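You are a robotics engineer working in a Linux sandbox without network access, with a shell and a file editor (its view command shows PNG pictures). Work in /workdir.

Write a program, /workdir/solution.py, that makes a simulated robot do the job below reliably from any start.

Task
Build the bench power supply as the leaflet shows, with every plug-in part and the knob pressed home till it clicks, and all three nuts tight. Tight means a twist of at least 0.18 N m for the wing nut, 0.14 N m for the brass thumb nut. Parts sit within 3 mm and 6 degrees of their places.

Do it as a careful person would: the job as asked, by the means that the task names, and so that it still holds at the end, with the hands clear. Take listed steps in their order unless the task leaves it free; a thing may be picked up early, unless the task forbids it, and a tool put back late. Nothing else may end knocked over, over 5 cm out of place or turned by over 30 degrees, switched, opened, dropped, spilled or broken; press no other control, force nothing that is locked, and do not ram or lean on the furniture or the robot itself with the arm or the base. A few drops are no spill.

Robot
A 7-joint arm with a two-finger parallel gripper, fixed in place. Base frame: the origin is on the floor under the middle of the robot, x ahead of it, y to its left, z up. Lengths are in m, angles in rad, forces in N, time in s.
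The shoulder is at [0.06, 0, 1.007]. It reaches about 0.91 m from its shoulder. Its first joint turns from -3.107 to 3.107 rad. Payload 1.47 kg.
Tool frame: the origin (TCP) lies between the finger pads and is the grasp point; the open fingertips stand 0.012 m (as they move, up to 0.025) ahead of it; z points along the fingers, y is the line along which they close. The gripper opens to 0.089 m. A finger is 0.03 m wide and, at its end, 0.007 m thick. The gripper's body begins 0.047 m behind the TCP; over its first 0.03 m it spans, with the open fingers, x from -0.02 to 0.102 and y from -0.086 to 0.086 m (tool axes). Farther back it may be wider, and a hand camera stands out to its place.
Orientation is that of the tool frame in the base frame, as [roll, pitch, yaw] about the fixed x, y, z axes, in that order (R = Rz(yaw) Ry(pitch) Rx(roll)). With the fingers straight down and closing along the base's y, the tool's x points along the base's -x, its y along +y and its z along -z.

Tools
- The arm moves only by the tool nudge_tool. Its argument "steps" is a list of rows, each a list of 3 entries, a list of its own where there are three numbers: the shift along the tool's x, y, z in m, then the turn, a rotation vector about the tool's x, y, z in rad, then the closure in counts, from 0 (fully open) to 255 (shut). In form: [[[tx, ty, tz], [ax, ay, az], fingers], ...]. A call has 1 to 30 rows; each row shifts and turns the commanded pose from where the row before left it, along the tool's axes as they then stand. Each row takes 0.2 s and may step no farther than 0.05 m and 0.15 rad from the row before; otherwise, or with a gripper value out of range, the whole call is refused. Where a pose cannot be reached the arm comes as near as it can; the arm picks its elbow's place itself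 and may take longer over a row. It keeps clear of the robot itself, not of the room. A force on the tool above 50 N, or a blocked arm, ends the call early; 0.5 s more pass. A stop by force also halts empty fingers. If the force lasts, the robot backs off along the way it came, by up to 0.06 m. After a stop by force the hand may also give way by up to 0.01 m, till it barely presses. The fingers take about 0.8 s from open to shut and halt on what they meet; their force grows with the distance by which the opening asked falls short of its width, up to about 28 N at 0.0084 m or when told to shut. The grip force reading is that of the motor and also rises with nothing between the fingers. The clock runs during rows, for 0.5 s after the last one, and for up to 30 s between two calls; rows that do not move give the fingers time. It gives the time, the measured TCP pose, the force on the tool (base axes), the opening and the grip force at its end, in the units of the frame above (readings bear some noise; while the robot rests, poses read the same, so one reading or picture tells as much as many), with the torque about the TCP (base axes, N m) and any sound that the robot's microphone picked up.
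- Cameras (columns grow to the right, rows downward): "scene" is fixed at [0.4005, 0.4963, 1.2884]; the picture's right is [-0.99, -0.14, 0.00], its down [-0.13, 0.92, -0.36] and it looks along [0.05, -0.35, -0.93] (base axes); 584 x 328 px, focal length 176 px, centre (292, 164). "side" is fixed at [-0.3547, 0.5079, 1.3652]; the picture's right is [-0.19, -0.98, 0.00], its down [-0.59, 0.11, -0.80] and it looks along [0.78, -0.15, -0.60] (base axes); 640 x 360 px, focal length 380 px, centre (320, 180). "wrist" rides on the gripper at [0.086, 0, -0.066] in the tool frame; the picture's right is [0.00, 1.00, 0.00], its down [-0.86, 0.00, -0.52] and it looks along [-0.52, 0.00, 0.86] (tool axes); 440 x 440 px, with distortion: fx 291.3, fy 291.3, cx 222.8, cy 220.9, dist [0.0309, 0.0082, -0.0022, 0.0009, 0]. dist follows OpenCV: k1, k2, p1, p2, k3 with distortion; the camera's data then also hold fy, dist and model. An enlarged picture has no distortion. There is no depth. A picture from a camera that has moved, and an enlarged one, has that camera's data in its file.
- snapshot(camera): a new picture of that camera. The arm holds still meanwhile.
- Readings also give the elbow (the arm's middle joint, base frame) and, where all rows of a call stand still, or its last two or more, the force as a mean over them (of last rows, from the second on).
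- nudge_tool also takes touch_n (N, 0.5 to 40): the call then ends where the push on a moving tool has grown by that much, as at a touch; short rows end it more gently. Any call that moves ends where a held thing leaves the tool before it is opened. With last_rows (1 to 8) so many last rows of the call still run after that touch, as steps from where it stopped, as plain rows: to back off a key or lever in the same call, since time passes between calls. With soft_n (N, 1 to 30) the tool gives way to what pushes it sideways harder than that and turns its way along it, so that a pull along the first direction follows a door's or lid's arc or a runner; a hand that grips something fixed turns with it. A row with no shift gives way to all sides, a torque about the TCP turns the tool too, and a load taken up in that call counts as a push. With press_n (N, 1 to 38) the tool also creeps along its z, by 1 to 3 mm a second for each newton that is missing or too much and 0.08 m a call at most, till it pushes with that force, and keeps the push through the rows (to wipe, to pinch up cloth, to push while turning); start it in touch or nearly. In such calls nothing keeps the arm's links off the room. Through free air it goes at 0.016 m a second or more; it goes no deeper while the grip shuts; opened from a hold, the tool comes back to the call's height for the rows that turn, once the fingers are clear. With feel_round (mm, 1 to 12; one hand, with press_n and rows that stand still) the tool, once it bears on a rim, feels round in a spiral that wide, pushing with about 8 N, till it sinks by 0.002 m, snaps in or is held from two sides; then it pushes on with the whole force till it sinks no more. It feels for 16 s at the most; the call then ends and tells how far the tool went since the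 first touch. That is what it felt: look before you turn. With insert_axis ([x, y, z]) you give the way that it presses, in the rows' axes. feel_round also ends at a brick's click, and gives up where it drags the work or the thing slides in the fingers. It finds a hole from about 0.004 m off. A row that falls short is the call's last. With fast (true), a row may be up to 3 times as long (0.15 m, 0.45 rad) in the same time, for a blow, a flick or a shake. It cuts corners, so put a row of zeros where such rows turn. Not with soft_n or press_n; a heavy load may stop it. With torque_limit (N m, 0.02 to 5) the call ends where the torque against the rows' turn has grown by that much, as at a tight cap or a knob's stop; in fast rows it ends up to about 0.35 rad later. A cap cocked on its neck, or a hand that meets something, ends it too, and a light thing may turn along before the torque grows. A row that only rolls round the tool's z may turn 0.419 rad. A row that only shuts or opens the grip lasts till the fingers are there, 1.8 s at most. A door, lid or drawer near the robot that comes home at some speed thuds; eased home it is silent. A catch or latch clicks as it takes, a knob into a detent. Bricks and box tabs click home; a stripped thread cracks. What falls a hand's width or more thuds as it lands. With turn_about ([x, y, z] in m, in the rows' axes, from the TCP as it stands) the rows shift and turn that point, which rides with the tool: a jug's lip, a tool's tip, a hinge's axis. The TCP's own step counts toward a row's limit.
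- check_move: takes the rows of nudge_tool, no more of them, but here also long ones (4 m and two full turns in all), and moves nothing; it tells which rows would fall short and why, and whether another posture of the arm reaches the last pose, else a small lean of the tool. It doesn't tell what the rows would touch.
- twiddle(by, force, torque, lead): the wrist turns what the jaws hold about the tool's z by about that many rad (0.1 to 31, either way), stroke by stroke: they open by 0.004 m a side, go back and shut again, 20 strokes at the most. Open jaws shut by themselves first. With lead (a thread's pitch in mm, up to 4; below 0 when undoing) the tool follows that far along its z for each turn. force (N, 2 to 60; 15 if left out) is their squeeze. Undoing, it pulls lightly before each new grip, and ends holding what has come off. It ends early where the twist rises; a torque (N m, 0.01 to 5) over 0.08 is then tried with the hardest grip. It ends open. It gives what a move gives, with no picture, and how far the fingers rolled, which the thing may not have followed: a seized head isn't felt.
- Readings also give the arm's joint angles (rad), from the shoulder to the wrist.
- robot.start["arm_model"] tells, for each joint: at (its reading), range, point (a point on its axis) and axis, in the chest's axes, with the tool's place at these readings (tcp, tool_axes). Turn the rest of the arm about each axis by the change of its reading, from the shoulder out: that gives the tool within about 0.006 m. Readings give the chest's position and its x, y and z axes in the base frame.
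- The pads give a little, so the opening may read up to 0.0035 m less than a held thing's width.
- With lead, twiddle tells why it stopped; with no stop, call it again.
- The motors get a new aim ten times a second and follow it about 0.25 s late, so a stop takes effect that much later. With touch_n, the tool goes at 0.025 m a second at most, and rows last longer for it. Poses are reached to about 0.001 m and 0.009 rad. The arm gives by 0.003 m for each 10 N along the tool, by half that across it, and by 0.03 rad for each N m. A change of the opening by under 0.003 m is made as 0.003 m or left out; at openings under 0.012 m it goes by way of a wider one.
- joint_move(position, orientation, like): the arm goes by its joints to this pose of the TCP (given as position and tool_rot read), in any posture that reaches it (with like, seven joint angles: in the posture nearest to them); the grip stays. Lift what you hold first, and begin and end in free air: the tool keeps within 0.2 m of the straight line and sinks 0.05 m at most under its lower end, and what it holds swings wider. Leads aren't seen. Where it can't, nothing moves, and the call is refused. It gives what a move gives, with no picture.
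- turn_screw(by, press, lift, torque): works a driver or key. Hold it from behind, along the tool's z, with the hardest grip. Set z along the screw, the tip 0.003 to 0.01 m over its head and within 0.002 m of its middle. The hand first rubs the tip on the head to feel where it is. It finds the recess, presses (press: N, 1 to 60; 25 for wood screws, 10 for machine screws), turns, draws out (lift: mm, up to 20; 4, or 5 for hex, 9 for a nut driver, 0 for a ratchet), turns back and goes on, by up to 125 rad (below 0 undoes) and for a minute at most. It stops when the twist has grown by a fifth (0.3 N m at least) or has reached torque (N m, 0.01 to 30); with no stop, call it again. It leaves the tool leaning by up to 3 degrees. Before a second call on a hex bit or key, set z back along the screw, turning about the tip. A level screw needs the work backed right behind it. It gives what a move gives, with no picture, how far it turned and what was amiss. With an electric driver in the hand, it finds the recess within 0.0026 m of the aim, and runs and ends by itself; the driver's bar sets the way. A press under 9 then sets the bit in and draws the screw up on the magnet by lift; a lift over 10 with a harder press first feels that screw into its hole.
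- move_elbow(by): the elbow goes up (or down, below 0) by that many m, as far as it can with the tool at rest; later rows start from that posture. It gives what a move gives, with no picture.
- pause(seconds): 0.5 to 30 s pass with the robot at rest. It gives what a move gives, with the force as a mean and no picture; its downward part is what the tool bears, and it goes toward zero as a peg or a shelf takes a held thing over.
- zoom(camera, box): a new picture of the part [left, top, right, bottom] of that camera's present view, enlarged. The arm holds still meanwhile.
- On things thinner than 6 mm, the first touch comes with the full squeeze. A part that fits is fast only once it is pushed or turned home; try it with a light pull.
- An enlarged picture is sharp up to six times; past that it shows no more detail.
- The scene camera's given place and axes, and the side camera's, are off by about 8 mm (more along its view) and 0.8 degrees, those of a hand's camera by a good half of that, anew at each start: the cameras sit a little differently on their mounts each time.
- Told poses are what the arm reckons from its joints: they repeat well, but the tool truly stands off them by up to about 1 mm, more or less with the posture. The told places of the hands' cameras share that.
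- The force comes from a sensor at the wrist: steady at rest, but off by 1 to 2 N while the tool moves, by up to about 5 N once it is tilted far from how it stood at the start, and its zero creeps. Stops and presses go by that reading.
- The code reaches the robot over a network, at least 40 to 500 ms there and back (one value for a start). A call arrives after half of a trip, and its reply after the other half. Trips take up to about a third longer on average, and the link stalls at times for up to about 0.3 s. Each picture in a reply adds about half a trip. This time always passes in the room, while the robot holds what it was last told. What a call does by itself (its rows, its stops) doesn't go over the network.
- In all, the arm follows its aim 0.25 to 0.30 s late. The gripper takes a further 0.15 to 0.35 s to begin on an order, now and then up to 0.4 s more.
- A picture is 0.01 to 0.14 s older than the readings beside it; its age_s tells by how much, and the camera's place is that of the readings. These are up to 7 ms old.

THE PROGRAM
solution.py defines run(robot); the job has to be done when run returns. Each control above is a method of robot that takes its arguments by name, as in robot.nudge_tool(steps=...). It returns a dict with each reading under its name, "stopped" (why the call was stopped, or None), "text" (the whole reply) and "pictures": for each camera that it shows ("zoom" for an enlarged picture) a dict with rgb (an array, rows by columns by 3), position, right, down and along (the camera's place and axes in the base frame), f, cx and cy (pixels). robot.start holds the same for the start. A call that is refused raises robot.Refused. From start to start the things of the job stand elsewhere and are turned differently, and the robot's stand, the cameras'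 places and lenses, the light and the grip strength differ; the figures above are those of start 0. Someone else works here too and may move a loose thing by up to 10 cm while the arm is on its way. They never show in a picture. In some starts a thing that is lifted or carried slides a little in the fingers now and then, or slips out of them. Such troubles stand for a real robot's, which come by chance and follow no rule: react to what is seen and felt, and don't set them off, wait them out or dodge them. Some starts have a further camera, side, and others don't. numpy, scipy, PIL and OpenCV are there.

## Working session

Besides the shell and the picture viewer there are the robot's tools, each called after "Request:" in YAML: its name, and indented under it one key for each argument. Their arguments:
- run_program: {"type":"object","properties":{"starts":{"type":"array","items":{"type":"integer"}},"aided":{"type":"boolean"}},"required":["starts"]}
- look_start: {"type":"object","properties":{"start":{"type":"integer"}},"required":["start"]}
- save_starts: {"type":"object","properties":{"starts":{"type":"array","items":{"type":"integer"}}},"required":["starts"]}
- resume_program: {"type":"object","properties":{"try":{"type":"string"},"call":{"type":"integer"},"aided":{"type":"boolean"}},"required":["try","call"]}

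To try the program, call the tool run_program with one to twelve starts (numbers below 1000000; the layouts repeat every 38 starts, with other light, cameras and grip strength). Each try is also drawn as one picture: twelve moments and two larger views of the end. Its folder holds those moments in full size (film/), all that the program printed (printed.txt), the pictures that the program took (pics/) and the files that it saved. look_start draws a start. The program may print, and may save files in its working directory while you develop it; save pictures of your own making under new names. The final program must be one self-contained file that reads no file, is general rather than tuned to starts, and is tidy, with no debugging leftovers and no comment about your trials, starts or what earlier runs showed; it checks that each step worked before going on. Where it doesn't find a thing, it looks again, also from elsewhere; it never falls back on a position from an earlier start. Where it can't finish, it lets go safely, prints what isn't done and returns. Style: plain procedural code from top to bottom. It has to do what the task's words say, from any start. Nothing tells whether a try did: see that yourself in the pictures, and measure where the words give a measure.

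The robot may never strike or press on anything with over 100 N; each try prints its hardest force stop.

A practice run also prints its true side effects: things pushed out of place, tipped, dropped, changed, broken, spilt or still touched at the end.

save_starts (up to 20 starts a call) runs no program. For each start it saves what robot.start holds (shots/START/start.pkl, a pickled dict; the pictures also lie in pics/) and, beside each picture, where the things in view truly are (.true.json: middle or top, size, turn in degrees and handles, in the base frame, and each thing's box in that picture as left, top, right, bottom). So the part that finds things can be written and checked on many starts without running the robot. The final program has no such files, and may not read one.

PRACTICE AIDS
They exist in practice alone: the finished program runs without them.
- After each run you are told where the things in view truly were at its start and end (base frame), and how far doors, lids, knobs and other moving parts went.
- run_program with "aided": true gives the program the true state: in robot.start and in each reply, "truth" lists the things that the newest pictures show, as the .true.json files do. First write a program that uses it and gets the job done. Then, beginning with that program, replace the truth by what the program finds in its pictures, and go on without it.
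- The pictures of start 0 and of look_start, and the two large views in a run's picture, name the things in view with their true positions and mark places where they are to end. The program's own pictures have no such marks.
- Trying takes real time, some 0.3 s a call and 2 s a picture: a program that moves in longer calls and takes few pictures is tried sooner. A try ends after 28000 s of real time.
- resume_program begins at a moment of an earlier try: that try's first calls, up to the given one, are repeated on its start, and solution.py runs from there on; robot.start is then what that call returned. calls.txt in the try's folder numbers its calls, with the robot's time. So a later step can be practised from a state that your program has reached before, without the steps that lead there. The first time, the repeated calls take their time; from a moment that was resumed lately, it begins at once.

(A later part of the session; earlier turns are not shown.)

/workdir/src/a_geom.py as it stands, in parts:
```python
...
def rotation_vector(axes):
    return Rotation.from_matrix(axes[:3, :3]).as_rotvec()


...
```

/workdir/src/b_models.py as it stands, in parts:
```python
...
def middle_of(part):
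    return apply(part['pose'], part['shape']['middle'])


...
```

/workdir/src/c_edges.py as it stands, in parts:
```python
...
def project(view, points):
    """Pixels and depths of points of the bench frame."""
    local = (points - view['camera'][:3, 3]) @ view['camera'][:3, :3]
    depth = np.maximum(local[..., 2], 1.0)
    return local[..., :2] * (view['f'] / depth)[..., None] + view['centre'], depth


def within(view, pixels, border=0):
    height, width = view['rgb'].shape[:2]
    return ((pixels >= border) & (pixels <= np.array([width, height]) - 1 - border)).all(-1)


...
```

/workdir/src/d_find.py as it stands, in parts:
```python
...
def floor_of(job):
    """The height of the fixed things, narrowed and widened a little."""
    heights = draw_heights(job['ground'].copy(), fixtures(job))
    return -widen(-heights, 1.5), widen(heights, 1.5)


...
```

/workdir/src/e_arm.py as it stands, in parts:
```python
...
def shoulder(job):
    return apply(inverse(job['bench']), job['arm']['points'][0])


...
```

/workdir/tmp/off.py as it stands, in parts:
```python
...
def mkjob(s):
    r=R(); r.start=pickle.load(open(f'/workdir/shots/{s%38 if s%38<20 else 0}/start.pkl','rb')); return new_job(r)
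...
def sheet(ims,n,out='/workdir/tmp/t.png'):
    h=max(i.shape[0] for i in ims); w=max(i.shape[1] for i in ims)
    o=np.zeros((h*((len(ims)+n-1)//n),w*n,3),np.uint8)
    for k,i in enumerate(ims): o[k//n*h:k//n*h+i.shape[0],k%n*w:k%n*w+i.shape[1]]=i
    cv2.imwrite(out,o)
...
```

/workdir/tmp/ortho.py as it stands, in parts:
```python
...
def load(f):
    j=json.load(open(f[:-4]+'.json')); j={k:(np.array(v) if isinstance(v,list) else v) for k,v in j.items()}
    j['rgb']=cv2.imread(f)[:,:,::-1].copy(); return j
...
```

```bash
cd /workdir && cat src/c_edges.py src/d_find.py
```

```text
# ---------------------------------------------------------------- fitting a shape to edges

def project(view, points):
    """Pixels and depths of points of the bench frame."""
    local = (points - view['camera'][:3, 3]) @ view['camera'][:3, :3]
    depth = np.maximum(local[..., 2], 1.0)
    return local[..., :2] * (view['f'] / depth)[..., None] + view['centre'], depth


def within(view, pixels, border=0):
    height, width = view['rgb'].shape[:2]
    return ((pixels >= border) & (pixels <= np.array([width, height]) - 1 - border)).all(-1)


def outline(shape, pose, view, screens=()):
    """The shape's edge points that the view sees: indices, places in the shape's frame."""
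    rows = shape['edges']
    eye = apply(inverse(pose), view['camera'][:3, 3])
    rays = unit(eye - rows[:, :3])
    first, second, fillet = rows[:, 6:9], rows[:, 9:12], rows[:, 12:13]
    facing_a, facing_b = np.sum(rays * first, 1), np.sum(rays * second, 1)
    bend = np.sum(first * second, 1)
    rim = facing_a * facing_b < 0
    crease = (np.minimum(facing_a, facing_b) > 0.12) & (bend < 0.85)
    end_on = np.abs(np.sum(rays * rows[:, 3:6], 1)) > 0.97
    outward = unit(np.cross(rows[:, 3:6], rays))
    outward *= np.sign(np.sum(outward * (first + second), 1))[:, None]
    outward[~rim] = unit(first + second)[~rim]
    points = rows[:, :3] + fillet * (outward - (first + second) / (1 + bend)[:, None])
    seen = np.where((rim | crease) & ~end_on)[0]
    seen = seen[within(view, project(view, apply(pose, points[seen]))[0], 4)]
    seen = seen[~hidden(shape['solids'], rows[seen, :3], eye)]
    seen = seen[~hidden(screens, apply(pose, rows[seen, :3]), view['camera'][:3, 3])]
    return seen, points[seen]


def match_edges(shape, pose, view, reach, screens=()):
    """For each edge point, the nearest clear edge of the picture within reach (mm)."""
    seen, points = outline(shape, pose, view, screens)
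    if len(seen) == 0:
        return None
    pixels, depth = project(view, apply(pose, points))
    ahead = project(view, apply(pose, points + shape['edges'][seen, 3:6]))[0] - pixels
    scale = view['f'] / np.median(depth)
    along = unit(ahead)
    across = along[:, ::-1] * [-1, 1]
    span = max(2.5, reach * scale)
    pitch = max(0.7, span / 14)
    steps = np.arange(-int(span / pitch) - 2, int(span / pitch) + 3) * pitch
    line = pixels[:, None] + across[:, None] * steps[None, :, None]
    picture = view['smooth'] if pitch > 1.5 else view['tone']
    profile = sum(cv2.remap(picture, (line + along[:, None] * side).astype('f4'), None,
                            cv2.INTER_LINEAR, borderMode=cv2.BORDER_REPLICATE)
                  for side in np.array([-1, 0, 1]) * max(1.2, 0.3 * scale)) / 3
    slope = np.linalg.norm(profile[:, 2:] - profile[:, :-2], axis=2) / (2 * pitch)
    left, middle, right = slope[:, :-2], slope[:, 1:-1], slope[:, 2:]
    strength = middle / (middle + 6.0) * ((middle >= left) & (middle > right) & (middle > 1.5))
    best = np.argmax(strength * np.exp(-0.5 * (steps[2:-2] / (0.75 * span)) ** 2), 1)
    left, middle, right, strength = (a[np.arange(len(best)), best]
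                                     for a in (left, middle, right, strength))
    fraction = 0.5 * (left - right) / np.minimum(left - 2 * middle + right, -1e-6)
    offset = steps[2:-2][best] + np.clip(fraction, -0.5, 0.5) * pitch
    return dict(view=view, seen=seen, points=points, across=across, scale=scale,
                found=pixels + across * offset[:, None], strength=strength,
                length=shape['edges'][seen, 13] * np.linalg.norm(ahead, axis=1) / scale)


def misfit(match, pose):
    """How far (mm) the edges found lie beside the edges of the shape at this pose."""
    pixels = project(match['view'], apply(pose, match['points']))[0]
    return np.sum((pixels - match['found']) * match['across'], 1) / match['scale']


def solve(errors, weights, size, reach, prior):
    """Robust Gauss-Newton; prior(x) gives extra errors that are not down-weighted."""
    x = np.zeros(size)
    probes = np.eye(size) * 1e-5
    error, extra = errors(x), prior(x)
    slopes = np.array([errors(p) - error for p in probes]).T / 1e-5
    extra_slopes = np.array([prior(p) - extra for p in probes]).T / 1e-5
    for width in (1.0, 0.6, 0.4, 0.3, 0.25):
        w = weights / (1 + ((error + slopes @ x) / (width * reach)) ** 2) ** 2
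        x = -np.linalg.solve(slopes.T @ (slopes * w[:, None]) + extra_slopes.T @ extra_slopes,
                             slopes.T @ (w * error) + extra_slopes.T @ extra)
    return x


def fit_edges(shape, pose, views, reaches=(2.5, 1.5, 1.0, 0.6, 0.5), screens=(), belief=None):
    """Refines a pose; belief(pose) gives errors for what else is known about it."""
    damping = np.array([1, 1, 1, 10, 10, 10]) * 0.25
    for reach in reaches:
        matches = [match_edges(shape, pose, v, reach, [*screens, *v['screens']]) for v in views]
        matches = [m for m in matches if m]
        if not matches:
            break
        step = solve(
            lambda x: np.concatenate([misfit(m, pose @ twist(x)) for m in matches]),
            np.concatenate([m['strength'] * m['length'] for m in matches]), 6, reach,
            lambda x: np.r_[x * damping, belief(pose @ twist(x)) if belief else []])
        pose = pose @ twist(step)
    return pose


def edge_support(shape, pose, views, screens=()):
    """The length (mm) of the shape's edges that the views confirm, and the length in view."""
    confirmed = total = 0.0
    for view in views:
        m = match_edges(shape, pose, view, 0.6, [*screens, *view['screens']])
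        if m:
            near = np.exp(-0.5 * (misfit(m, pose) / max(0.3, 0.8 / m['scale'])) ** 2)
            confirmed += np.sum(m['length'] * near * np.minimum(1, m['strength'] / 0.4))
            total += m['length'].sum()
    return confirmed, total


# ---------------------------------------------------------------- finding a shape by its colours

# How each material looks, from shade to gleam, in a picture where the plate is PLATE.
PLATE = np.array([125.0, 145.0, 165.0])
LOOKS = {
    'plate': [(42, 48, 53), (125, 145, 165), (160, 184, 205)],
    'mat': [(42, 58, 46), (108, 152, 128), (135, 190, 158)],
    'wood': [(75, 56, 36), (200, 159, 109), (250, 208, 150)],
    'board': [(80, 48, 20), (197, 120, 46), (222, 133, 30), (150, 88, 22), (175, 112, 64), (235, 160, 98)],
    'black': [(48, 36, 26), (12, 11, 9), (50, 50, 50), (106, 103, 103)],
    'hole': [(10, 9, 7), (40, 36, 22), (100, 96, 88)],
    'core': [(110, 42, 5), (60, 18, 3), (18, 15, 13), (88, 84, 87)],
    'white': [(66, 67, 62), (130, 125, 110), (162, 158, 147), (255, 250, 244), (310, 310, 305)],
    'ivory': [(100, 70, 40), (147, 125, 90), (230, 225, 207), (290, 288, 275), (130, 125, 105)],
    'steel': [(45, 45, 42), (120, 112, 92), (190, 180, 160), (330, 330, 330), (200, 205, 210),
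              (95, 110, 120), (50, 60, 62)],
    'red': [(65, 28, 29), (142, 38, 34), (255, 72, 60), (190, 78, 78), (255, 110, 105), (295, 190, 190)],
    'rubber': [(65, 28, 22), (188, 90, 76), (235, 130, 115)],
    'copper': [(45, 24, 12), (95, 39, 9), (193, 87, 27), (260, 165, 95)],
    'orange': [(85, 46, 30), (180, 104, 68), (150, 80, 32), (280, 165, 72), (300, 190, 95), (275, 220, 172)],
    'yellow': [(88, 74, 32), (230, 202, 110), (268, 243, 97), (305, 270, 155), (245, 236, 170)],
    'brass': [(48, 33, 8), (62, 62, 28), (90, 80, 38), (215, 162, 48), (250, 195, 66), (290, 260, 115),
              (330, 330, 270)],
    'green': [(32, 54, 35), (60, 97, 63), (110, 198, 108), (120, 202, 128), (160, 240, 170)],
    'card': [(30, 48, 26), (55, 106, 69), (95, 155, 108), (120, 165, 138)],
    'blue': [(27, 41, 58), (43, 68, 105), (66, 108, 184), (90, 132, 208), (138, 175, 238)],
    'purple': [(36, 29, 47), (75, 57, 96), (156, 104, 200), (172, 106, 220), (175, 128, 215), (215, 170, 250)],
}
MATERIALS = list(LOOKS)
BACKGROUNDS = ('wood', 'mat', 'plate', 'board')


def likelihoods(gain):
    """For 32 levels of red, green and blue, the log-likelihood of each material."""
    levels = lattice(*[np.arange(32) * 8 + 3.5] * 3)[:, [1, 0, 2]].astype('f4')
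    table = []
    for looks in LOOKS.values():
        chain = np.vstack([np.linspace(a, b, int(np.abs(np.subtract(a, b)).max() / 9) + 2)
                           for a, b in zip(looks, looks[1:])])
        chain = np.minimum(chain * gain, 252).astype('f4')
        squares = np.sum(levels ** 2, 1)[:, None] - 2 * levels @ chain.T + np.sum(chain ** 2, 1)
        table.append(-0.5 * (squares / (5.5 + 0.03 * chain.max(1)) ** 2).min(1))
    return np.maximum(np.array(table).T, -8)


def silhouette(view, solid):
    """The corners, in pixels, of as much of a solid as lies before the camera, or None."""
    corners = np.vstack([solid['low'], solid['high']])
    depth = (corners - view['camera'][:3, 3]) @ view['camera'][:3, 2] - 15
    front, back = depth > 0, depth <= 0
    if front.any():
        share = (depth[front, None] / (depth[front, None] - depth[back]))[..., None]
        cuts = corners[front, None] * (1 - share) + corners[back] * share
        pixels = project(view, np.vstack([corners[front], cuts.reshape(-1, 3)]))[0]
        if (pixels.max(0) > 0).all() and (pixels.min(0) < view['rgb'].shape[1::-1]).all():
            return cv2.convexHull(np.round(pixels).astype('i4'))
    return None


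def paint(view, picture, solids, value):
    for corners in (silhouette(view, solid) for solid in solids):
        if corners is not None:
            cv2.fillConvexPoly(picture, corners, value)
    return picture


def explain(view, explained, mask, colour):
    """Notes that this colour is to be expected in and round the mask."""
    at = np.flatnonzero(cv2.dilate(mask, np.ones((5, 5))))
    fits = view['table'][view['levels'].flat[at], MATERIALS.index(colour)] if colour in LOOKS else -1
    explained.flat[at] = np.maximum(explained.flat[at], fits)


def read_colours(job, view):
    """Sets the view's colour table, for the exposure that the bench's own surfaces show."""
    ground = np.full(view['rgb'].shape[:2], 255, 'u1')
    for solid in GROUND + moved(BOARD, job['board']):
        paint(view, ground, [solid], MATERIALS.index(solid['colour']))
    sight = np.zeros_like(ground)
    sight[1:-1, 1:-1] = 1
    paint(view, sight, view['screens'], 0)
    ratios = [np.ones(1)]
    for name in BACKGROUNDS:
        shown = view['tone'][::3, ::3][(ground + 1)[::3, ::3] * sight[::3, ::3] == MATERIALS.index(name) + 1]
        ratio = shown / LOOKS[name][1] / job['cast']
        ratios.append(ratio[ratio.max(1) < 1.3 * ratio.min(1), 1])
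    gain = job['cast'] * np.median(np.concatenate(ratios))
    view.update(table=likelihoods(gain), levels=(view['tone'].astype('i4') // 8) @ [1024, 32, 1],
                sight=sight, gain=gain, ground=ground)
    view['bare'] = np.where(ground == 255, -1, np.maximum(view['table'].max(1) - 2.5, -4)[view['levels']])
    for name in BACKGROUNDS:
        explain(view, view['bare'], (ground == MATERIALS.index(name)).astype('u1'), name)


def expect(job, view, solids):
    """Sets, for each pixel, how well the bench and these solids explain it."""
    if 'table' not in view:
        read_colours(job, view)
    view['explained'] = view['bare'].copy()
    for colour in {s['colour'] for s in solids}:
        mask = paint(view, np.zeros_like(view['sight']), [s for s in solids if s['colour'] == colour], 1)
        explain(view, view['explained'], mask, colour)


def evidence(view, points, materials):
    """How much each point's pixel speaks for its material, and whether it is in sight."""
    pixels = project(view, points)[0] + 0.5
    height, width = view['levels'].shape
    at = (np.clip(pixels[..., 1], 0, height - 1).astype('i4') * width
          + np.clip(pixels[..., 0], 0, width - 1).astype('i4'))
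    fits = view['table'].take(view['levels'].take(at) * len(MATERIALS) + materials)
    return np.maximum(fits - view['explained'].take(at), -2.5), view['sight'].take(at)


def colour_scores(shape, poses, views):
    """The evidence over the shape's silhouette at each pose, and the silhouette's area (mm2)."""
    points, areas, materials = shape['faces']
    turned = np.swapaxes(poses[:, :3, :3], 1, 2).astype('f4')
    points, areas = points @ turned + poses[:, None, :3, 3].astype('f4'), areas @ turned
    score = area = count = 0.0
    for view in views:
        rays = view['camera'][:3, 3].astype('f4') - points
        facing = np.einsum('ijk,ijk->ij', areas, rays) * view['range'] ** 2
        facing /= np.linalg.norm(rays.mean(1, keepdims=True), axis=2) ** 3
        value, in_sight = evidence(view, points, materials)
        weight = np.maximum(facing, 0) * in_sight
        score, area, count = score + weight * value, area + weight, count + in_sight
    count = np.maximum(count, 1)
    return np.sum(score / count, 1), np.sum(area / count, 1)


def jiggle(poses, centre, shifts, turns):
    """Copies of each pose, shifted at random and turned at random about the shape's centre."""
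    random = np.random.default_rng(int(abs(poses.sum()) * 1e3))
    poses = np.repeat(poses[:, None], 24, 1)
    sizes = random.uniform(0.2, 1, (*poses.shape[:2], 1)) * (np.arange(24) > 0)[:, None]
    spin = Rotation.from_rotvec((random.normal(size=(*poses.shape[:2], 3)) * sizes
                                 * np.radians(turns)).reshape(-1, 3)).as_matrix()
    pivots = poses[..., :3, :3] @ centre + poses[..., :3, 3]
    poses[..., :3, :3] = spin.reshape(*poses.shape[:2], 3, 3) @ poses[..., :3, :3]
    poses[..., :3, 3] = (pivots + random.normal(size=pivots.shape) * sizes * shifts
                         - poses[..., :3, :3] @ centre)
    return poses


def climb(poses, centre, score, shifts, turns, rounds=12):
    """Random hill climbing from each of the poses."""
    for size in np.geomspace(1, 0.2, rounds):
        tries = jiggle(poses, centre, np.multiply(shifts, size), np.multiply(turns, size))
        scores = score(tries.reshape(-1, 4, 4)).reshape(len(poses), -1)
        poses = tries[np.arange(len(poses)), scores.argmax(1)]
    return poses, scores.max(1)


def resting_turns(shape):
    """One rotation for each side that the shape can rest on, the upright one first."""
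    ups = [(0, 0, 1), (0, 0, -1), (0, 1, 0), (1, 0, 0), (0, -1, 0), (-1, 0, 0)]
    ups = ups[:{0: 3, 1: 6, 2: 4}[shape['symmetry']]]
    turns = [np.eye(3), turn((1, 0, 0), 180), *[swing(up, UP) for up in ups[2:]]]
    return turns[:1] + turns[2:] if shape.get('reversible') else turns


def likely_places(shape, views, floor, low, high):
    """Up to four places within the bounds where the shape's main colour is seen."""
    xs, ys = np.arange(low[0], high[0], 2.0), np.arange(low[1], high[1], 2.0)
    grid = lattice(xs, ys, [0])
    grid[:, 2] = height_at(floor[0], grid) + min(shape['radius'] / 2, 14)
    total, count = 0.0, 0.5
    for view in views:
        value, in_sight = evidence(view, grid, MATERIALS.index(shape['colour']))
        total, count = total + np.maximum(value, -0.3) * in_sight, count + in_sight
    heat = cv2.GaussianBlur((total / count).reshape(len(ys), len(xs)), (0, 0), min(shape['radius'] / 5, 6))
    peaks = np.flatnonzero((heat == cv2.dilate(heat, np.ones((13, 13)))) & (heat > max(0.1, 0.3 * heat.max())))
    return grid[peaks[np.argsort(-heat.flat[peaks])[:4]]]


def seeing(views, point):
    return [v for v in views if within(v, project(v, point)[0], -30)]


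def resting_scores(shape, poses, views, floor):
    """The colour evidence, less a penalty for sinking into the floor or floating over it."""
    gap = np.maximum(-headroom(floor[0], poses, shape['body']), headroom(floor[1], poses, shape['hull']))
    return colour_scores(shape, poses, views)[0] - np.maximum(gap - 1, 0) * shape['radius'] * 2


def flat_poses(shape, place, views, floor):
    """The likely poses of a shape that lies flat near a place, as score, side and pose."""
    def score(poses):
        return resting_scores(shape, poses, views, floor)

    starts, sides = [], []
    for side, rest in enumerate(resting_turns(shape)):
        yaws = range(0, 360, 20) if shape['symmetry'] or abs(rest[2, 2]) < 0.5 else [0]
        poses = np.array([frame(place + (x, y, 0), turn(UP, yaw) @ rest) @ frame(-shape['middle'])
                          for yaw in yaws for x in (-6, 0, 6) for y in (-6, 0, 6)])
        poses[:, 2, 3] -= headroom(floor[0], poses, shape['body'])
        scores = score(poses).reshape(len(yaws), 9)
        best = scores.max(1)
        peaks = np.flatnonzero((best >= np.roll(best, 1)) & (best >= np.roll(best, -1)))
        for i in sorted(peaks, key=lambda i: -best[i])[:4]:
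            starts.append(poses[9 * i + scores[i].argmax()])
            sides.append(side)
    poses, scores = climb(np.array(starts), shape['middle'], score, 3.0, (0, 0, 10), 7)
    return list(zip(scores, sides, poses))


def lying_flat(pose):
    """A belief that the side that is up in this pose stays up."""
    return lambda other: (other[2, :3] - pose[2, :3]) * 1000


def merit(shape, pose, views, screens, flat=True):
    """Colour and edge evidence for a pose, as shares of what could be had, and in all."""
    score, area = np.ravel(colour_scores(shape, pose[None], views))
    confirmed, length = edge_support(shape, pose, views, screens)
    colour, edges = score / (area + 1) / 2.5, confirmed / (length + 1)
    return dict(pose=pose, area=area, colour=colour, edges=edges, flat=flat,
                total=area ** 0.6 * (colour + 0.3) * (edges if flat else edges - 0.045))


def refine(shape, start, views, floor, screens, flat):
    """The pose that a rough one leads to, lying flat or leaning."""
    def score(poses):
        return resting_scores(shape, poses, views, floor)

    pose = climb(start[None], shape['middle'], score, 2.0, (0, 0, 4) if flat else 5, 7)[0][0]
    pose = fit_edges(shape, pose, views, (1.8, 1.2, 0.9, 0.7) if flat else (3, 2.2, 1.6, 1.2, 0.9, 0.7),
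                     screens, lying_flat(start) if flat else None)
    return merit(shape, pose, views, screens, flat)


def leanings(shape, pose):
    """The pose, tipped by a good bit in each of four ways."""
    middle = apply(pose, shape['middle'])
    along = unit(pose[:3, 2] * [1, 1, 0] if abs(pose[2, 2]) < 0.7 else pose[:3, 0] * [1, 1, 0])
    return [frame(middle, turn(axis, angle)) @ frame(-middle) @ pose
            for axis in (along, np.cross(UP, along)) for angle in (-24, 24)]


def floor_of(job):
    """The height of the fixed things, narrowed and widened a little."""
    heights = draw_heights(job['ground'].copy(), fixtures(job))
    return -widen(-heights, 1.5), widen(heights, 1.5)


def near(solids, point, distance):
    return [s for s in solids if np.max(s['normals'] @ point - s['offsets']) < distance]


def find_part(job, part, views, low, high):
    """The best pose of a part within the bounds, as merit() gives it, or None."""
    shape, known = part['shape'], fixtures(job) + solids_of(others(job, part))
    for view in views:
        expect(job, view, known + FURNITURE)
    found = []
    for number, place in enumerate(likely_places(shape, views, job['floor'], low, high)):
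        found += [(score, (number, side), pose)
                  for score, side, pose in flat_poses(shape, place, seeing(views, place), job['floor'])]
    found.sort(key=lambda f: -f[0])
    chosen, tried = [], []
    for score, side, pose in found:
        if score > max(0, 0.5 * found[0][0]) and tried.count(side) < 2 and len(tried) < 9:
            chosen.append(pose)
            tried += [side] * (1 if shape['symmetry'] else 2)

    def rate(pose, flat):
        middle = apply(pose, shape['middle'])
        return refine(shape, pose, seeing(views, middle), job['floor'], near(known, middle, 45), flat)

    rated = sorted((rate(pose, True) for pose in chosen), key=lambda r: -r['total'])
    for first in rated[:4]:
        if first['total'] > 0.7 * rated[0]['total']:
            tipped = leanings(shape, first['pose']) if rated[0]['edges'] < 0.68 else []
            rated += [rate(pose, False) for pose in (first['pose'], *tipped)]
    return max(rated, key=lambda r: r['total'], default=None)
```

```bash
cd /workdir && cat src/e_arm.py src/f_look.py src/y_debug.py src/z_survey.py; cat tmp/off.py tmp/t_find.py
```

```text
# ---------------------------------------------------------------- the arm

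class Setback(Exception):
    """A step did not work; the message says what was seen or felt."""


def arm_model(start):
    model, chest = start['arm_model'], np.array(start['chest position'])
    return dict(at=np.array(model['at']), range=np.array(model['range']),
                points=(np.array(model['point']) + chest) * 1000, axes=unit(model['axis']),
                tool=told_pose(start))


def told_pose(reply):
    return frame(np.array(reply['position']) * 1000,
                 Rotation.from_euler('xyz', reply['tool_rot']).as_matrix())


def tool_pose(job):
    return inverse(job['bench']) @ told_pose(job['reply'])


def shoulder(job):
    return apply(inverse(job['bench']), job['arm']['points'][0])


def forward(job, angles):
    """The tool's pose and each joint's point and axis, in the bench frame."""
    arm, pose = job['arm'], inverse(job['bench'])
    turns = Rotation.from_rotvec(arm['axes'] * (angles - arm['at'])[:, None]).as_matrix()
    points, axes = np.zeros((7, 3)), np.zeros((7, 3))
    for i, (point, rotation) in enumerate(zip(arm['points'], turns)):
        points[i], axes[i] = apply(pose, point), pose[:3, :3] @ arm['axes'][i]
        pose = pose @ frame(point - rotation @ point, rotation)
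    return pose @ arm['tool'], points, axes


def posture(job, pose, roll_limit=2.75):
    """Joint angles for the pose with the elbow up and clear of the room, or None."""
    x, y = apply(job['bench'], pose[:3, 3] - 250 * pose[:3, 2])[:2] - job['arm']['points'][0, :2]
    angles = np.array([np.arctan2(y, x), 0.0, 0.0, 1.7, 0.0, 1.2, 0.0])
    low, high = job['arm']['range'].T + [[0.08], [-0.08]]
    low[[3, 4, 6]], high[[4, 6]] = (0.35, -2.2, -9), (2.2, 9)
    now = forward(job, angles)[0]
    relative = now[:3, :3].T @ swing(pose[:3, 2], now[:3, 2]) @ pose[:3, :3]
    angles[6] = np.arctan2(relative[1, 0], relative[0, 0])
    for _ in range(30):
        now, points, axes = forward(job, angles)
        error = np.r_[(pose - now)[:3, 3] / 300, rotation_vector(pose[:3, :3] @ now[:3, :3].T)]
        if np.linalg.norm(error) < 1e-3:
            angles[6] = (angles[6] + np.pi) % (2 * np.pi) - np.pi
            links = np.vstack([np.linspace(points[3], points[5], 6), points[6]])
            clear = (links[:, 2] - 60 > height_at(job['skyline'], links)).all()
            return angles if clear and abs(angles[6]) < roll_limit else None
        slopes = np.vstack([np.cross(axes, now[:3, 3] - points).T / 300, axes.T]) * [1, 1, 0.3, 1, 1, 1, 1]
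        step = slopes.T @ np.linalg.solve(slopes @ slopes.T + 3e-4 * np.eye(6), error)
        step[2] *= 0.3
        angles = np.clip(angles + step * min(1.0, 0.5 / np.abs(step).max()), low, high)
    return None


def note_reply(job, reply):
    job['reply'] = reply
    if reply['stopped']:
        job['aim'] = tool_pose(job)
    return reply


def counts(gap):
    return int(np.clip(round(255 * (1 - gap / OPEN)), 0, 255))


def rows_through(job, poses, stride, sweep=0.14):
    rows, last = [], job['aim']
    for pose in poses:
        shift, spin = (pose - last)[:3, 3], rotation_vector(last[:3, :3].T @ pose[:3, :3])
        count = int(max(np.linalg.norm(shift) / stride, np.linalg.norm(spin) / sweep)) + 1
        for k in range(count):
            axes = last[:3, :3] @ Rotation.from_rotvec(spin * k / count).as_matrix()
            rows.append([(axes.T @ shift / count / 1000).tolist(), (spin / count).tolist(),
                         counts(job['gap'])])
        last = pose
    return rows


def glide(job, *poses, stride=40.0, **options):
    """Straight moves through the poses; gives the reason for a stop, or None."""
    rows = rows_through(job, poses, stride)
    job['aim'] = poses[-1]
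    for first in range(0, len(rows), 30):
        reply = note_reply(job, job['robot'].nudge_tool(steps=rows[first:first + 30], **options))
        if reply['stopped']:
            return reply['stopped']
    return None


def travel(job, *poses, stride=40.0):
    """A move through free air, which has to arrive."""
    stopped = glide(job, *poses, stride=stride)
    if stopped:
        raise Setback(f'the move was stopped: {stopped}')
    if np.linalg.norm((tool_pose(job) - poses[-1])[:3, 3]) > 6:
        job['aim'] = tool_pose(job)
        raise Setback('the arm fell short of its aim')


def set_gap(job, gap):
    job['gap'] = gap
    return glide(job, job['aim'])


def swing_to(job, pose, angles):
    """A move by the joints, high over the bench."""
    told = job['bench'] @ pose
    try:
        reply = job['robot'].joint_move(
            position=(told[:3, 3] / 1000).tolist(), like=angles.tolist(),
            orientation=Rotation.from_matrix(told[:3, :3]).as_euler('xyz').tolist())
    except job['robot'].Refused as refusal:
        raise Setback(f'no way to the pose: {refusal}') from None
    job['aim'] = pose
    if note_reply(job, reply)['stopped']:
        raise Setback(f'the move was stopped: {reply["stopped"]}')


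def hand_points(job):
    gap = job['reply']['finger_gap'] * 1000
    points = [finger_points(gap, gap), BODY_POINTS]
    if job['held']:
        points.append(apply(job['in hand'], job['held']['shape']['edges'][::4, :3]))
    return np.vstack(points)


def go(job, goal, maps):
    """Up, across and down to a pose. A load is carried low, on a straight line if the arm can."""
    angles = posture(job, goal, 2.95)
    if angles is None:
        raise Setback('the pose is out of reach')
    start, now, points = job['aim'], np.array(job['reply']['joint angles']), hand_points(job)
    count = int(max(np.linalg.norm((goal - start)[:2, 3]) / 36, np.abs(angles - now).sum() / 0.3,
                    np.abs(angles - now).max() / 0.13)) + 2
    arc = np.array([forward(job, now + (angles - now) * s)[0] for s in np.linspace(0, 1, count)])
    line = arc.copy()
    line[:, :3, 3] = np.linspace(start[:3, 3], goal[:3, 3], count)
    line[0], line[-1] = start, goal
    between = np.concatenate([[shifted(a, (b - a)[:3, 3] * s) for a, b in zip(line, line[1:])]
                              for s in (0, 0.33, 0.67, 1)])
    if job['held'] or np.abs(angles - now).max() < 0.25:
        if headroom(maps[9.0], between, points).min() < 10:
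            line[:, 2, 3] = (between[:, 2, 3] + 12 - headroom(maps[9.0], between, points)).max()
        line[1:-1, 2, 3] = np.maximum(line[1:-1, 2, 3], line[[0, -1], 2, 3].min())
        if follows(job, line):
            for leg in ([line[0]], line[1:], [goal]):
                if not np.allclose(leg[-1], job['aim'], atol=0.01) or len(leg) > 1:
                    travel(job, *leg)
            return
    lift = max(0.0, 45 - min(headroom(maps[9.0], arc, points).min(),
                             headroom(maps[9.0], between, points).min()))
    if lift > 0:
        travel(job, raised(start, lift))
    swing_to(job, raised(goal, lift), angles)
    if lift > 0:
        travel(job, goal)


def follows(job, poses):
    """Whether the arm can follow straight moves through the poses."""
    poses = poses[::-1][::len(poses) // 14 + 1][::-1]
    rows = rows_through(job, poses, 1000.0, 3.0)
    return 'would fall short' not in job['robot'].check_move(steps=rows)


# ---------------------------------------------------------------- looking

def camera_of(job, told):
    return inverse(job['bench']) @ told @ job['mount']


def make_view(job, picture, distance):
    axes = Rotation.from_matrix(np.array([picture['right'], picture['down'], picture['along']]).T)
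    told = frame(np.array(picture['position']) * 1000, axes.as_matrix())
    tone = picture['rgb'].astype('f4')
    gap = job['reply']['finger_gap'] * 1000
    return dict(rgb=picture['rgb'], f=picture['f'], told=told, range=distance, camera=camera_of(job, told),
                centre=np.array([picture['cx'], picture['cy']]) - 0.5, tool=tool_pose(job),
                tone=cv2.GaussianBlur(tone, (0, 0), 0.7), smooth=cv2.GaussianBlur(tone, (0, 0), 1.6),
                screens=moved(finger_solids(gap), tool_pose(job)))


def look(job, target=None, radius=None):
    """An enlarged picture of the hand's camera, of all within the radius round the target."""
    lens = job['robot'].start['pictures']['wrist']
    size = lens['rgb'].shape[0]
    half, middle, distance = size / 2, np.array([size, size]) / 2, 450.0
    if target is not None:
        x, y, z = apply(inverse(tool_pose(job) @ LENS @ job['mount']), target)
        distance = float(np.linalg.norm([x, y, z]))
        half = np.clip(lens['f'] * radius * distance / z ** 2, size / 12, half)
        middle = np.clip(np.array([x, y]) * lens['f'] / z + [lens['cx'], lens['cy']], half, size - half)
    (left, top), side = (middle - half).astype(int).tolist(), int(2 * half)
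    reply = job['robot'].zoom(camera='wrist', box=[left, top, left + side, top + side])
    return make_view(job, reply['pictures']['zoom'], distance)


def viewpoint(target, eye, heading, dip=8.0):
    """The tool pose that puts the camera at the eye, on the heading's side of the hand."""
    along = unit(target - eye)
    right = unit(np.cross(along, heading))
    axes = np.array([right, np.cross(along, right), along]).T @ turn((1, 0, 0), -dip)
    return frame(eye, axes) @ inverse(LENS)


def go_to_see(job, target, distance, bearing, slant, maps, heading=None):
    """Brings the camera near the wanted line of sight; bearing 0 is from beyond the target."""
    outward = unit((target - shoulder(job)) * [1, 1, 0])
    wanted = turn(UP, bearing) @ (outward * np.sin(np.radians(slant)) + UP * np.cos(np.radians(slant)))
    side = (bearing + 180) % 360 - 180
    headings = [turn(UP, yaw) @ outward
                for yaw in (np.clip(side, -110, 110) if slant > 25 else 0, np.clip(side, -50, 50), 0)]
    for retreat in (0.0, 0.15, 0.3, 0.45, 0.6):
        eye = target + unit(wanted - outward * retreat) * distance
        for ahead in headings if heading is None else [heading, *headings]:
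            pose = viewpoint(target, eye, ahead)
            if headroom(maps[9.0], pose, hand_points(job)) > 20 and posture(job, pose) is not None:
                go(job, pose, maps)
                return
    raise Setback('no place to look from')


def board_in(view):
    """The orange oblong's pose and the colour of the blue plate round it, or None."""
    red, green, blue = np.moveaxis(view['tone'] + 5, 2, 0)
    orange = ((red > 1.3 * green) & (green > 1.35 * blue)).astype('u1')
    plate = (blue > 1.12 * red) & (blue > 0.98 * green)
    orange = cv2.morphologyEx(orange, cv2.MORPH_CLOSE, np.ones((5, 5)))
    eye, axes = view['camera'][:3, 3], view['camera'][:3, :3]
    for contour in sorted(cv2.findContours(orange, cv2.RETR_EXTERNAL, cv2.CHAIN_APPROX_NONE)[0],
                          key=cv2.contourArea, reverse=True)[:5]:
        patch = cv2.fillConvexPoly(np.zeros_like(orange), cv2.convexHull(contour), 1)
        border = cv2.dilate(patch, np.ones((21, 21))) > cv2.dilate(patch, np.ones((7, 7)))
        if patch.sum() < 2000 or plate[border].mean() < 0.35 or not within(view, contour, 2).all():
            continue
        rays = np.c_[(contour[:, 0] - view['centre']) / view['f'], np.ones(len(contour))] @ axes.T
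        middle, sides, angle = cv2.minAreaRect((1000 * rays[:, :2] / -rays[:, 2:]).astype('f4'))
        if 1.45 < max(sides) / min(sides) < 1.75:
            drop = 1000 * (262 + 164) / sum(sides)
            place = eye + np.r_[np.array(middle) / 1000, -1] * drop
            return (frame(place, turn(UP, angle + 90 * (sides[1] > sides[0]))),
                    np.median(view['tone'][border & plate], 0))
    return None


def level(pose):
    return pose[:2, 2] * 2000


def align(job, shape, pose, views, shift, yaw):
    """Fits a level shape whose pose is known to within about this shift (mm) and yaw (degrees)."""
    for view in views:
        expect(job, view, [])
    poses, scores = climb(np.array([pose] * 4), shape['middle'], lambda p: colour_scores(shape, p, views)[0],
                          shift, (0, 0, yaw), 16)
    return fit_edges(shape, poses[scores.argmax()], views, (2, 1.5, 1, 0.8), belief=level)


def move_frame(job, change, views=()):
    """Takes a pose of the bench frame as its new origin."""
    job['bench'], job['aim'] = job['bench'] @ change, inverse(change) @ job['aim']
    for view in views:
        view.update(screens=moved(view['screens'], inverse(change)), camera=camera_of(job, view['told']))
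        view.pop('table', None)


def recognise_board(job, view, board, plate):
    """Makes the board the origin of the bench frame, if its sockets are where they belong."""
    sockets, before = job['sockets'], job['bench']
    job['cast'] = plate / PLATE / (plate / PLATE)[1]
    guesses = []
    for yaw in (0, 180):
        guess = before @ board @ frame(axes=turn(UP, yaw)) @ frame(-BOARD_MIDDLE)
        move_frame(job, inverse(job['bench']) @ guess, [view])
        pose = align(job, sockets, frame(), [view], 6.0, 1.5)
        guesses.append((merit(sockets, pose, [view], [])['colour'], guess @ pose))
    share, best = max(guesses, key=lambda g: g[0])
    debug('board', [round(g[0], 2) for g in guesses])
    move_frame(job, inverse(job['bench']) @ (best if share > 0.4 else before))
    return share > 0.4


def find_bench(job):
    """Looks round from high up till the board is seen."""
    centre = shoulder(job)
    for radius, height in ((470, 260), (380, 330), (560, 220)):
        for bearing in (22, 60, -20, -65):
            outward = turn(UP, bearing) @ [1, 0, 0]
            eye = centre + outward * (radius - 60) + UP * height
            pose = viewpoint(centre + outward * radius - UP * 250, eye, outward)
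            angles = posture(job, pose)
            if angles is None:
                continue
            if job['aim'][2, 3] < centre[2] + 80:
                travel(job, raised(job['aim'], centre[2] + 80 - job['aim'][2, 3]))
            swing_to(job, pose, angles)
            seen = board_in(look(job))
            if seen and recognise_board(job, look(job, seen[0][:3, 3], 170), *seen):
                job['skyline'] = widen(job['ground'], 45)
                return
    raise Setback('the board is nowhere to be seen')


def fit_mount(job, views):
    """Finds the camera's error on its mount and the board's pose that make the views agree.
    Each view may also be shifted a little, as the arm's own error differs with its posture."""
    sockets = job['sockets']
    poses = [align(job, sockets, frame(), [view], 6.0, 1.0) for view in views]
    stiffness = np.r_[[0.2] * 3, [60] * 3, [0.2] * 3, [60] * 3, [2.0] * 3 * len(views)]
    for reach in (20.0, 3.0, 2.0, 2.0, 1.5, 1.0, 0.8):
        matches = [match_edges(sockets, p, v, min(reach, 1.0), v['screens']) for p, v in zip(poses, views)]

        def placed(x):
            return [v['camera'] @ inverse(twist(x[6:12])) @ inverse(v['camera']) @ shifted(twist(x[:6]), s)
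                    for v, s in zip(views, x[12:].reshape(-1, 3))]

        step = solve(lambda x: np.concatenate([misfit(m, p) for m, p in zip(matches, placed(x))]),
                     np.concatenate([m['strength'] * m['length'] for m in matches]), len(stiffness), reach,
                     lambda x: np.r_[x * stiffness, 20 * level(job['bench'] @ twist(x[:6]))])
        job['mount'] = job['mount'] @ twist(step[6:12])
        move_frame(job, twist(step[:6]), views)
        poses = [frame(shift) for shift in step[12:].reshape(-1, 3)]
    support = [np.divide(*edge_support(sockets, pose, [view])) for pose, view in zip(poses, views)]
    debug('calibrate', np.round(support, 2), np.round(job['mount'][:3, 3], 2), np.round(np.degrees(rotation_vector(job['mount'])), 2), np.round(job['bench'][:3, 3], 2), np.round(np.degrees(rotation_vector(job['bench'])), 2), np.round(np.linalg.norm(step[12:].reshape(-1, 3), axis=1), 2))
    return np.median(support) > 0.6 and np.median(np.abs(step[12:])) < 1.0


def calibrate(job):
    """Looks at the board from all sides, to learn how the camera sits on its mount."""
    maps = height_maps(job)
    for distance in (290, 320, 260):
        views = []
        for bearing, slant in ((0, 0), (100, 42), (60, 30), (180, 15), (-60, 30), (-100, 42)):
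            go_to_see(job, BOARD_MIDDLE, distance, bearing, slant, maps)
            views.append(look(job, BOARD_MIDDLE, 125))
        if fit_mount(job, views):
            return
    raise Setback('the views of the board do not agree')


def fit_plate(job, views):
    """Makes the plate the origin of the bench frame; the board has some play on it."""
    holders = make_shape(HOLDERS, 2.0, 1500)
    plate = align(job, holders, frame(), views, 1.5, 1.0)
    debug('plate', np.round(plate[:3, 3], 2), np.round(np.degrees(rotation_vector(plate)), 2), round(np.divide(*edge_support(holders, plate, views)), 2))
    move_frame(job, plate, views)
    job['board'] = inverse(plate)
    job['floor'] = floor_of(job)


ZONES = {'left': (-285, 100, 0), 'right': (325, 100, 0), 'middle': (10, 100, 0)}


def survey_views(job, zone):
    """Pictures of a third of the desk, in four tiles from each of two sides."""
    middle, maps, views = np.array(ZONES[zone], float), height_maps(job), []
    for bearing in (-90, 90):
        go_to_see(job, middle, 420, bearing, 17, maps, heading=(0, 1, 0))
        views += [look(job, middle + (x, y, 0), 108) for x in (-92, 92) for y in (-92, 92)]
    return views


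def new_job(robot):
    ground = draw_heights(np.full(MAP_SIZE, DESK_TOP, 'f4'), GROUND + FURNITURE)
    job = dict(robot=robot, reply=robot.start, arm=arm_model(robot.start), gap=OPEN,
               bench=frame(), board=frame(), mount=frame(), aim=told_pose(robot.start),
               parts=make_parts(), held=None, cast=np.ones(3), sockets=make_shape(SOCKETS, 2.5, 3000),
               ground=ground, skyline=np.full(MAP_SIZE, -1e4, 'f4'))
    return job


import pickle, time
LOGF = []
def debug(*a):
    if not LOGF: LOGF.append(open('log.txt', 'w'))
    print(*a, file=LOGF[0], flush=True)
def slim(v):
    return {k: x for k, x in v.items() if k in ('rgb', 'f', 'told', 'camera', 'centre', 'tool', 'screens', 'range')}
def run(robot):
    t=time.time()
    job = new_job(robot)
    find_bench(job); debug('bench',np.round(job['bench'][:3,3],1),job['reply']['clock'],time.time()-t,time.process_time())
    calibrate(job); debug(job['reply']['clock'],time.time()-t,time.process_time())
    V = {z: [slim(v) for v in survey_views(job, z)] for z in ('left', 'right')}
    debug(job['reply']['clock'],time.time()-t,time.process_time())
    maps=height_maps(job)
    go_to_see(job,np.array([0,310,50.]),330,180,20,maps); V['leaf']=[slim(look(job,np.array([150,305,35.]),60))]
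    pickle.dump(dict(V=V, bench=job['bench'], mount=job['mount']), open('survey.pkl', 'wb'))
# offline helpers
import sys,pickle,glob,json,time,os,numpy as np,cv2
sys.path.insert(0,'/workdir')
import solution as S
from solution import *
np.set_printoptions(suppress=True,precision=2,linewidth=170)
class R: pass
def fatten(v):
    v=dict(v); t=v['rgb'].astype('f4'); v['tone']=cv2.GaussianBlur(t,(0,0),0.7); v['smooth']=cv2.GaussianBlur(t,(0,0),1.6); return v
def mkjob(s):
    r=R(); r.start=pickle.load(open(f'/workdir/shots/{s%38 if s%38<20 else 0}/start.pkl','rb')); return new_job(r)
def overlay(view,items,scale=2,screens=()):
    im=cv2.resize(view['rgb'][...,::-1],None,fx=scale,fy=scale,interpolation=cv2.INTER_CUBIC)
    for shape,pose,*col in items:
        seen,pts=outline(shape,pose,view,screens)
        for p in (project(view,apply(pose,pts))[0]+0.5)*scale-0.5:
            cv2.circle(im,tuple(np.round(p).astype(int)),0 if scale<3 else 1,col[0] if col else (255,0,255),-1)
    return im
def crop(view,shape,pose,size=150,r=None):
    c,d=project(view,apply(pose,shape['middle'])); h=(r or shape['radius']*1.35)*view['f']/d; k=size/2/h
    M=np.array([[k,0,size/2-k*c[0]],[0,k,size/2-k*c[1]]])
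    im=cv2.warpAffine(np.ascontiguousarray(view['rgb'][...,::-1]),M,(size,size),flags=cv2.INTER_CUBIC)
    seen,pts=outline(shape,pose,view)
    for p in project(view,apply(pose,pts))[0]*k+M[:,2]:
        cv2.circle(im,tuple(np.round(p).astype(int)),0,(255,0,255) if shape.get('colour') not in('purple','red') else (0,255,0),-1)
    return im
def sheet(ims,n,out='/workdir/tmp/t.png'):
    h=max(i.shape[0] for i in ims); w=max(i.shape[1] for i in ims)
    o=np.zeros((h*((len(ims)+n-1)//n),w*n,3),np.uint8)
    for k,i in enumerate(ims): o[k//n*h:k//n*h+i.shape[0],k%n*w:k%n*w+i.shape[1]]=i
    cv2.imwrite(out,o)
def label(im,t,y=11):
    cv2.putText(im,t,(2,y),0,0.38,(0,0,0),2); cv2.putText(im,t,(2,y),0,0.38,(0,255,255),1); return im
def picview(job,path,gap=89,dist=300.):
    d=json.load(open(path[:-4]+'.json')); d['rgb']=cv2.imread(path)[...,::-1].copy()
    axes=Rotation.from_matrix(np.array([d['right'],d['down'],d['along']]).T).as_matrix()
    tool=frame(np.array(d['position'])*1000,axes)@inverse(frame((85.7,0.9,-67.3),LENS[:3,:3]))
    job['reply']=dict(position=tool[:3,3]/1000,tool_rot=Rotation.from_matrix(tool[:3,:3]).as_euler('xyz'),finger_gap=gap/1000)
    return make_view(job,d,dist)
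from off import *
LEFT=['transformer','rubber pad','clamp disc','rectifier','yellow fuse','red fuse','knob','wing nut']
RIGHT=['regulator card','capacitor','purple relay','orange relay','white relay','terminal block','thumb nut','spacer']
ims=[]
for s in map(int,sys.argv[1:]):
    job=mkjob(s); D=pickle.load(open(f'sv/{s}.pkl','rb')); job.update(D); job['floor']=floor_of(job); V=[fatten(v) for v in D['V']]; t=time.time(); out=[]
    for names,views,lo,hi in ((LEFT,V[:8],(-445,-85),(-100,290)),(RIGHT,V[8:],(100,-85),(520,290))):
        for n in names:
            for p in job['parts']:
                if p['name']==n:
                    r=find_part(job,p,views,lo,hi)
                    if r is None: print('none',n); continue
                    p['pose']=r['pose']; m=middle_of(p)
                    vs=sorted(seeing(views,m),key=lambda v:np.abs(project(v,m)[0]-220).max())
                    im=crop(vs[0],p['shape'],p['pose'],100); label(im,'%.2f %.2f %s'%(r['colour'],r['edges'],'' if r['flat'] else 'LEAN')); label(im,'%d t%.0f z%.1f'%(s,degrees_between(p['pose'][:3,2],UP),headroom(job['floor'][0],p['pose'],p['shape']['hull'])),97); ims.append(im)
    print(s,time.time()-t)
    pickle.dump([p['pose'] for p in job['parts']],open(f'sv/{s}_poses.pkl','wb'))
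sheet(ims,19,'/workdir/tmp/t_%s.png'%sys.argv[1])
```

View /workdir/start0/pics/000_side.png

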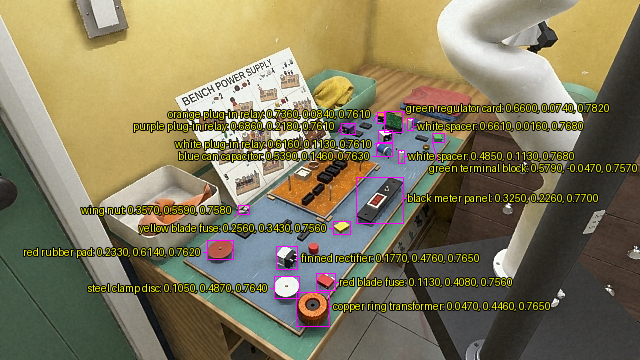

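```bash
cd /workdir/tmp && cat > t_list.py <<'E'
from off import *
for s in (0,1,2,4,7,9,10):
    job=mkjob(s); D=pickle.load(open(f'sv/{s}.pkl','rb')); job.update(D); job['floor']=floor_of(job)
    P=pickle.load(open(f'sv/{s}_poses.pkl','rb'))
    print('start',s,'shoulder',shoulder(job), 'yaw', np.degrees(rotation_vector(job['bench']))[2].round())
    o=[]
    for p,q in zip(job['parts'],P):
        if q is None: continue
        p['pose']=q; up=q[2,:3]; k=np.abs(up).argmax(); m=middle_of(p)
        o.append('%s:%s%s%s(%d,%d,%d)'%(p['name'].split()[0][:5],'+-'[int(up[k]<0)],'xyz'[k],'~%d'%np.degrees(np.arccos(min(1,abs(up[k])))) if abs(up[k])<0.995 else '',*m))
    print('  ',' '.join(o))
E
python t_list.py
```

```text
start 0 shoulder [ -26.94 -347.85  255.97] yaw -45.0
   rubbe:+z(-340,209,11) trans:+z(-351,-40,13) clamp:+z(-339,29,13) wing:+y(-213,259,7) capac:+y(208,94,12) capac:+y(433,82,1) recti:+x(-281,72,14) termi:+x(373,-12,6) regul:+z(345,130,31) purpl:+x(260,250,10) white:+x(286,126,10) orang:+x(390,190,10) yello:+y(-131,35,6) red:+y(-277,-21,5) space:+z(193,33,16) space:+z(386,90,17) knob:+z(-225,46,9) thumb:+z(363,247,6) thumb:+z~6(297,-3,5)
start 1 shoulder [  72.37 -347.16  255.5 ] yaw -45.0
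   rubbe:+z(-339,210,11) trans:+z(-358,134,13) clamp:+z(-340,30,13) wing:+y~19(-213,63,6) capac:+y(380,187,12) capac:+y(398,-19,11) recti:+x(-205,-7,13) termi:+x(225,-3,6) regul:+z(344,130,30) purpl:+x(200,53,10) white:+x(432,115,0) orang:+x(296,51,10) yello:+y(-270,120,4) red:+y(-273,-16,5) space:+z(384,136,17) space:+z(193,103,17) knob:+z(-150,20,8) thumb:+z(413,62,-5) thumb:+z(163,7,6)
start 2 shoulder [  72.48 -397.44  254.09] yaw -45.0
   rubbe:+z(-339,209,11) trans:+z(-339,120,13) clamp:+z(-338,30,11) wing:+y~19(-200,127,6) capac:+y(209,-31,12) capac:+y(246,32,12) recti:+x(-216,232,14) termi:+x(392,135,5) regul:+z(344,130,31) purpl:+x(199,251,10) white:+x(287,196,10) orang:+x(331,71,10) yello:+y(-246,119,4) red:+y(-192,183,6) space:+z(298,-38,17) space:+z(415,54,6) knob:+z(-244,68,8) thumb:+z(420,-6,-4) thumb:+z(155,-26,4)
start 4 shoulder [ -70.18 -278.39  255.29] yaw -90.0
   rubbe:+z(-338,209,12) trans:+z(-295,115,14) clamp:+z(-338,30,13) wing:+z(-263,20,9) capac:+y(176,187,12) capac:+y(357,229,12) recti:+x(-180,24,14) termi:+x(432,52,-4) regul:+z(345,129,30) purpl:+x(212,249,10) white:+x(265,177,11) orang:+x(397,181,10) yello:+y(-257,253,6) red:+y(-186,248,5) space:+z(267,113,17) space:+z(277,-42,17) knob:+z(-125,-2,9) thumb:+z(204,-60,-4) thumb:+z(358,-15,5)
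start 7 shoulder [ -70.42 -279.2   256.39] yaw -90.0
   rubbe:+z(-340,209,14) trans:+z(-380,115,15) clamp:+z(-339,30,14) wing:+y~22(-288,30,9) capac:+y(205,30,15) capac:+y~31(291,117,10) recti:+x(-226,206,13) termi:+x~28(409,236,2) regul:+z(344,130,34) purpl:+x(208,-24,12) white:+x(313,18,11) orang:+x(434,149,0) yello:+y(-194,14,6) red:+y(-247,90,3) space:+z(408,67,8) space:+z(187,174,18) knob:+z~6(-246,132,11) thumb:+z~13(393,133,6) thumb:+z(367,-43,7)
start 9 shoulder [  23.45 -445.69  255.25] yaw -45.0
   rubbe:+z(-339,209,11) trans:+z(-358,115,14) clamp:+z(-339,29,13) wing:+y(-144,48,6) capac:+y(168,41,12) capac:+y(230,221,12) recti:+x(-182,212,14) termi:+x(308,132,6) regul:+z(344,130,32) purpl:+x(162,208,10) white:+x~22(417,133,4) orang:+x(387,95,10) yello:+y(-228,219,4) red:+y(-289,23,5) space:+z(296,62,17) space:+y(216,-71,-4) knob:+z(-223,-14,8) thumb:+z(389,191,5) thumb:+z(292,-24,5)
start 10 shoulder [ 122.47 -397.63  256.1 ] yaw -45.0
   rubbe:+z(-340,210,12) trans:+z(-397,116,14) clamp:+z(-340,29,13) wing:+y~16(-154,34,6) capac:+y(356,80,12) capac:+y(171,122,11) recti:+x(-214,210,14) termi:+x(374,196,6) regul:+z(345,130,31) purpl:+x(192,49,10) white:+x~23(420,162,4) orang:+x(251,121,10) yello:+y(-157,-11,5) red:+y(-264,147,5) space:+z(410,89,6) space:+z(170,158,17) knob:+z(-201,-9,9) thumb:+z(315,6,6) thumb:+z(238,-43,6)
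```

```bash
cd /workdir/tmp && cat > t_v0.py <<'E'
from off import *
V=pickle.load(open('V0.pkl','rb'))
print(type(V),len(V), list(V)[:3] if isinstance(V,dict) else V[0].keys())
V=list(V.values()) if isinstance(V,dict) else V
ims=[]
for t,r in (((-200,90,8),26),((345,30,8),26),((344,130,8),45),((-108,144,28),26),((116,132,28),28),((26,158,28),28),((20,216,24),24),((-97,209,45),20),((75,100,50),16),((34,0,22),16)):
    t=np.array(t,float); best=None
    for v in V:
        c,d=project(v,t); h=r*v['f']/d
        if within(v,c,h*0.8) and (best is None or h>best[0]): best=(h,c,v)
    if best is None: continue
    h,c,v=best; k=130/h
    ims.append(cv2.warpAffine(np.ascontiguousarray(v['rgb'][...,::-1]),np.array([[k,0,130-k*c[0]],[0,k,130-k*c[1]]]),(260,260),flags=cv2.INTER_CUBIC))
sheet([np.clip((i/255.)**0.7*255,0,255).astype('u1') for i in ims],5)
E
python t_v0.py
```

```text
<class 'dict'> 22 ['board', 'pad', 'disc']Traceback (most recent call last):
  File "/workdir/tmp/t_v0.py", line 9, in <module>
    c,d=project(v,t); h=r*v['f']/d
        ~~~~~~~^^^^^
  File "/workdir/solution.py", line 446, in project
    local = (points - view['camera'][:3, 3]) @ view['camera'][:3, :3]
                      ~~~~^^^^^^^^^^
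TypeError: list indices must be integers or slices, not str
```

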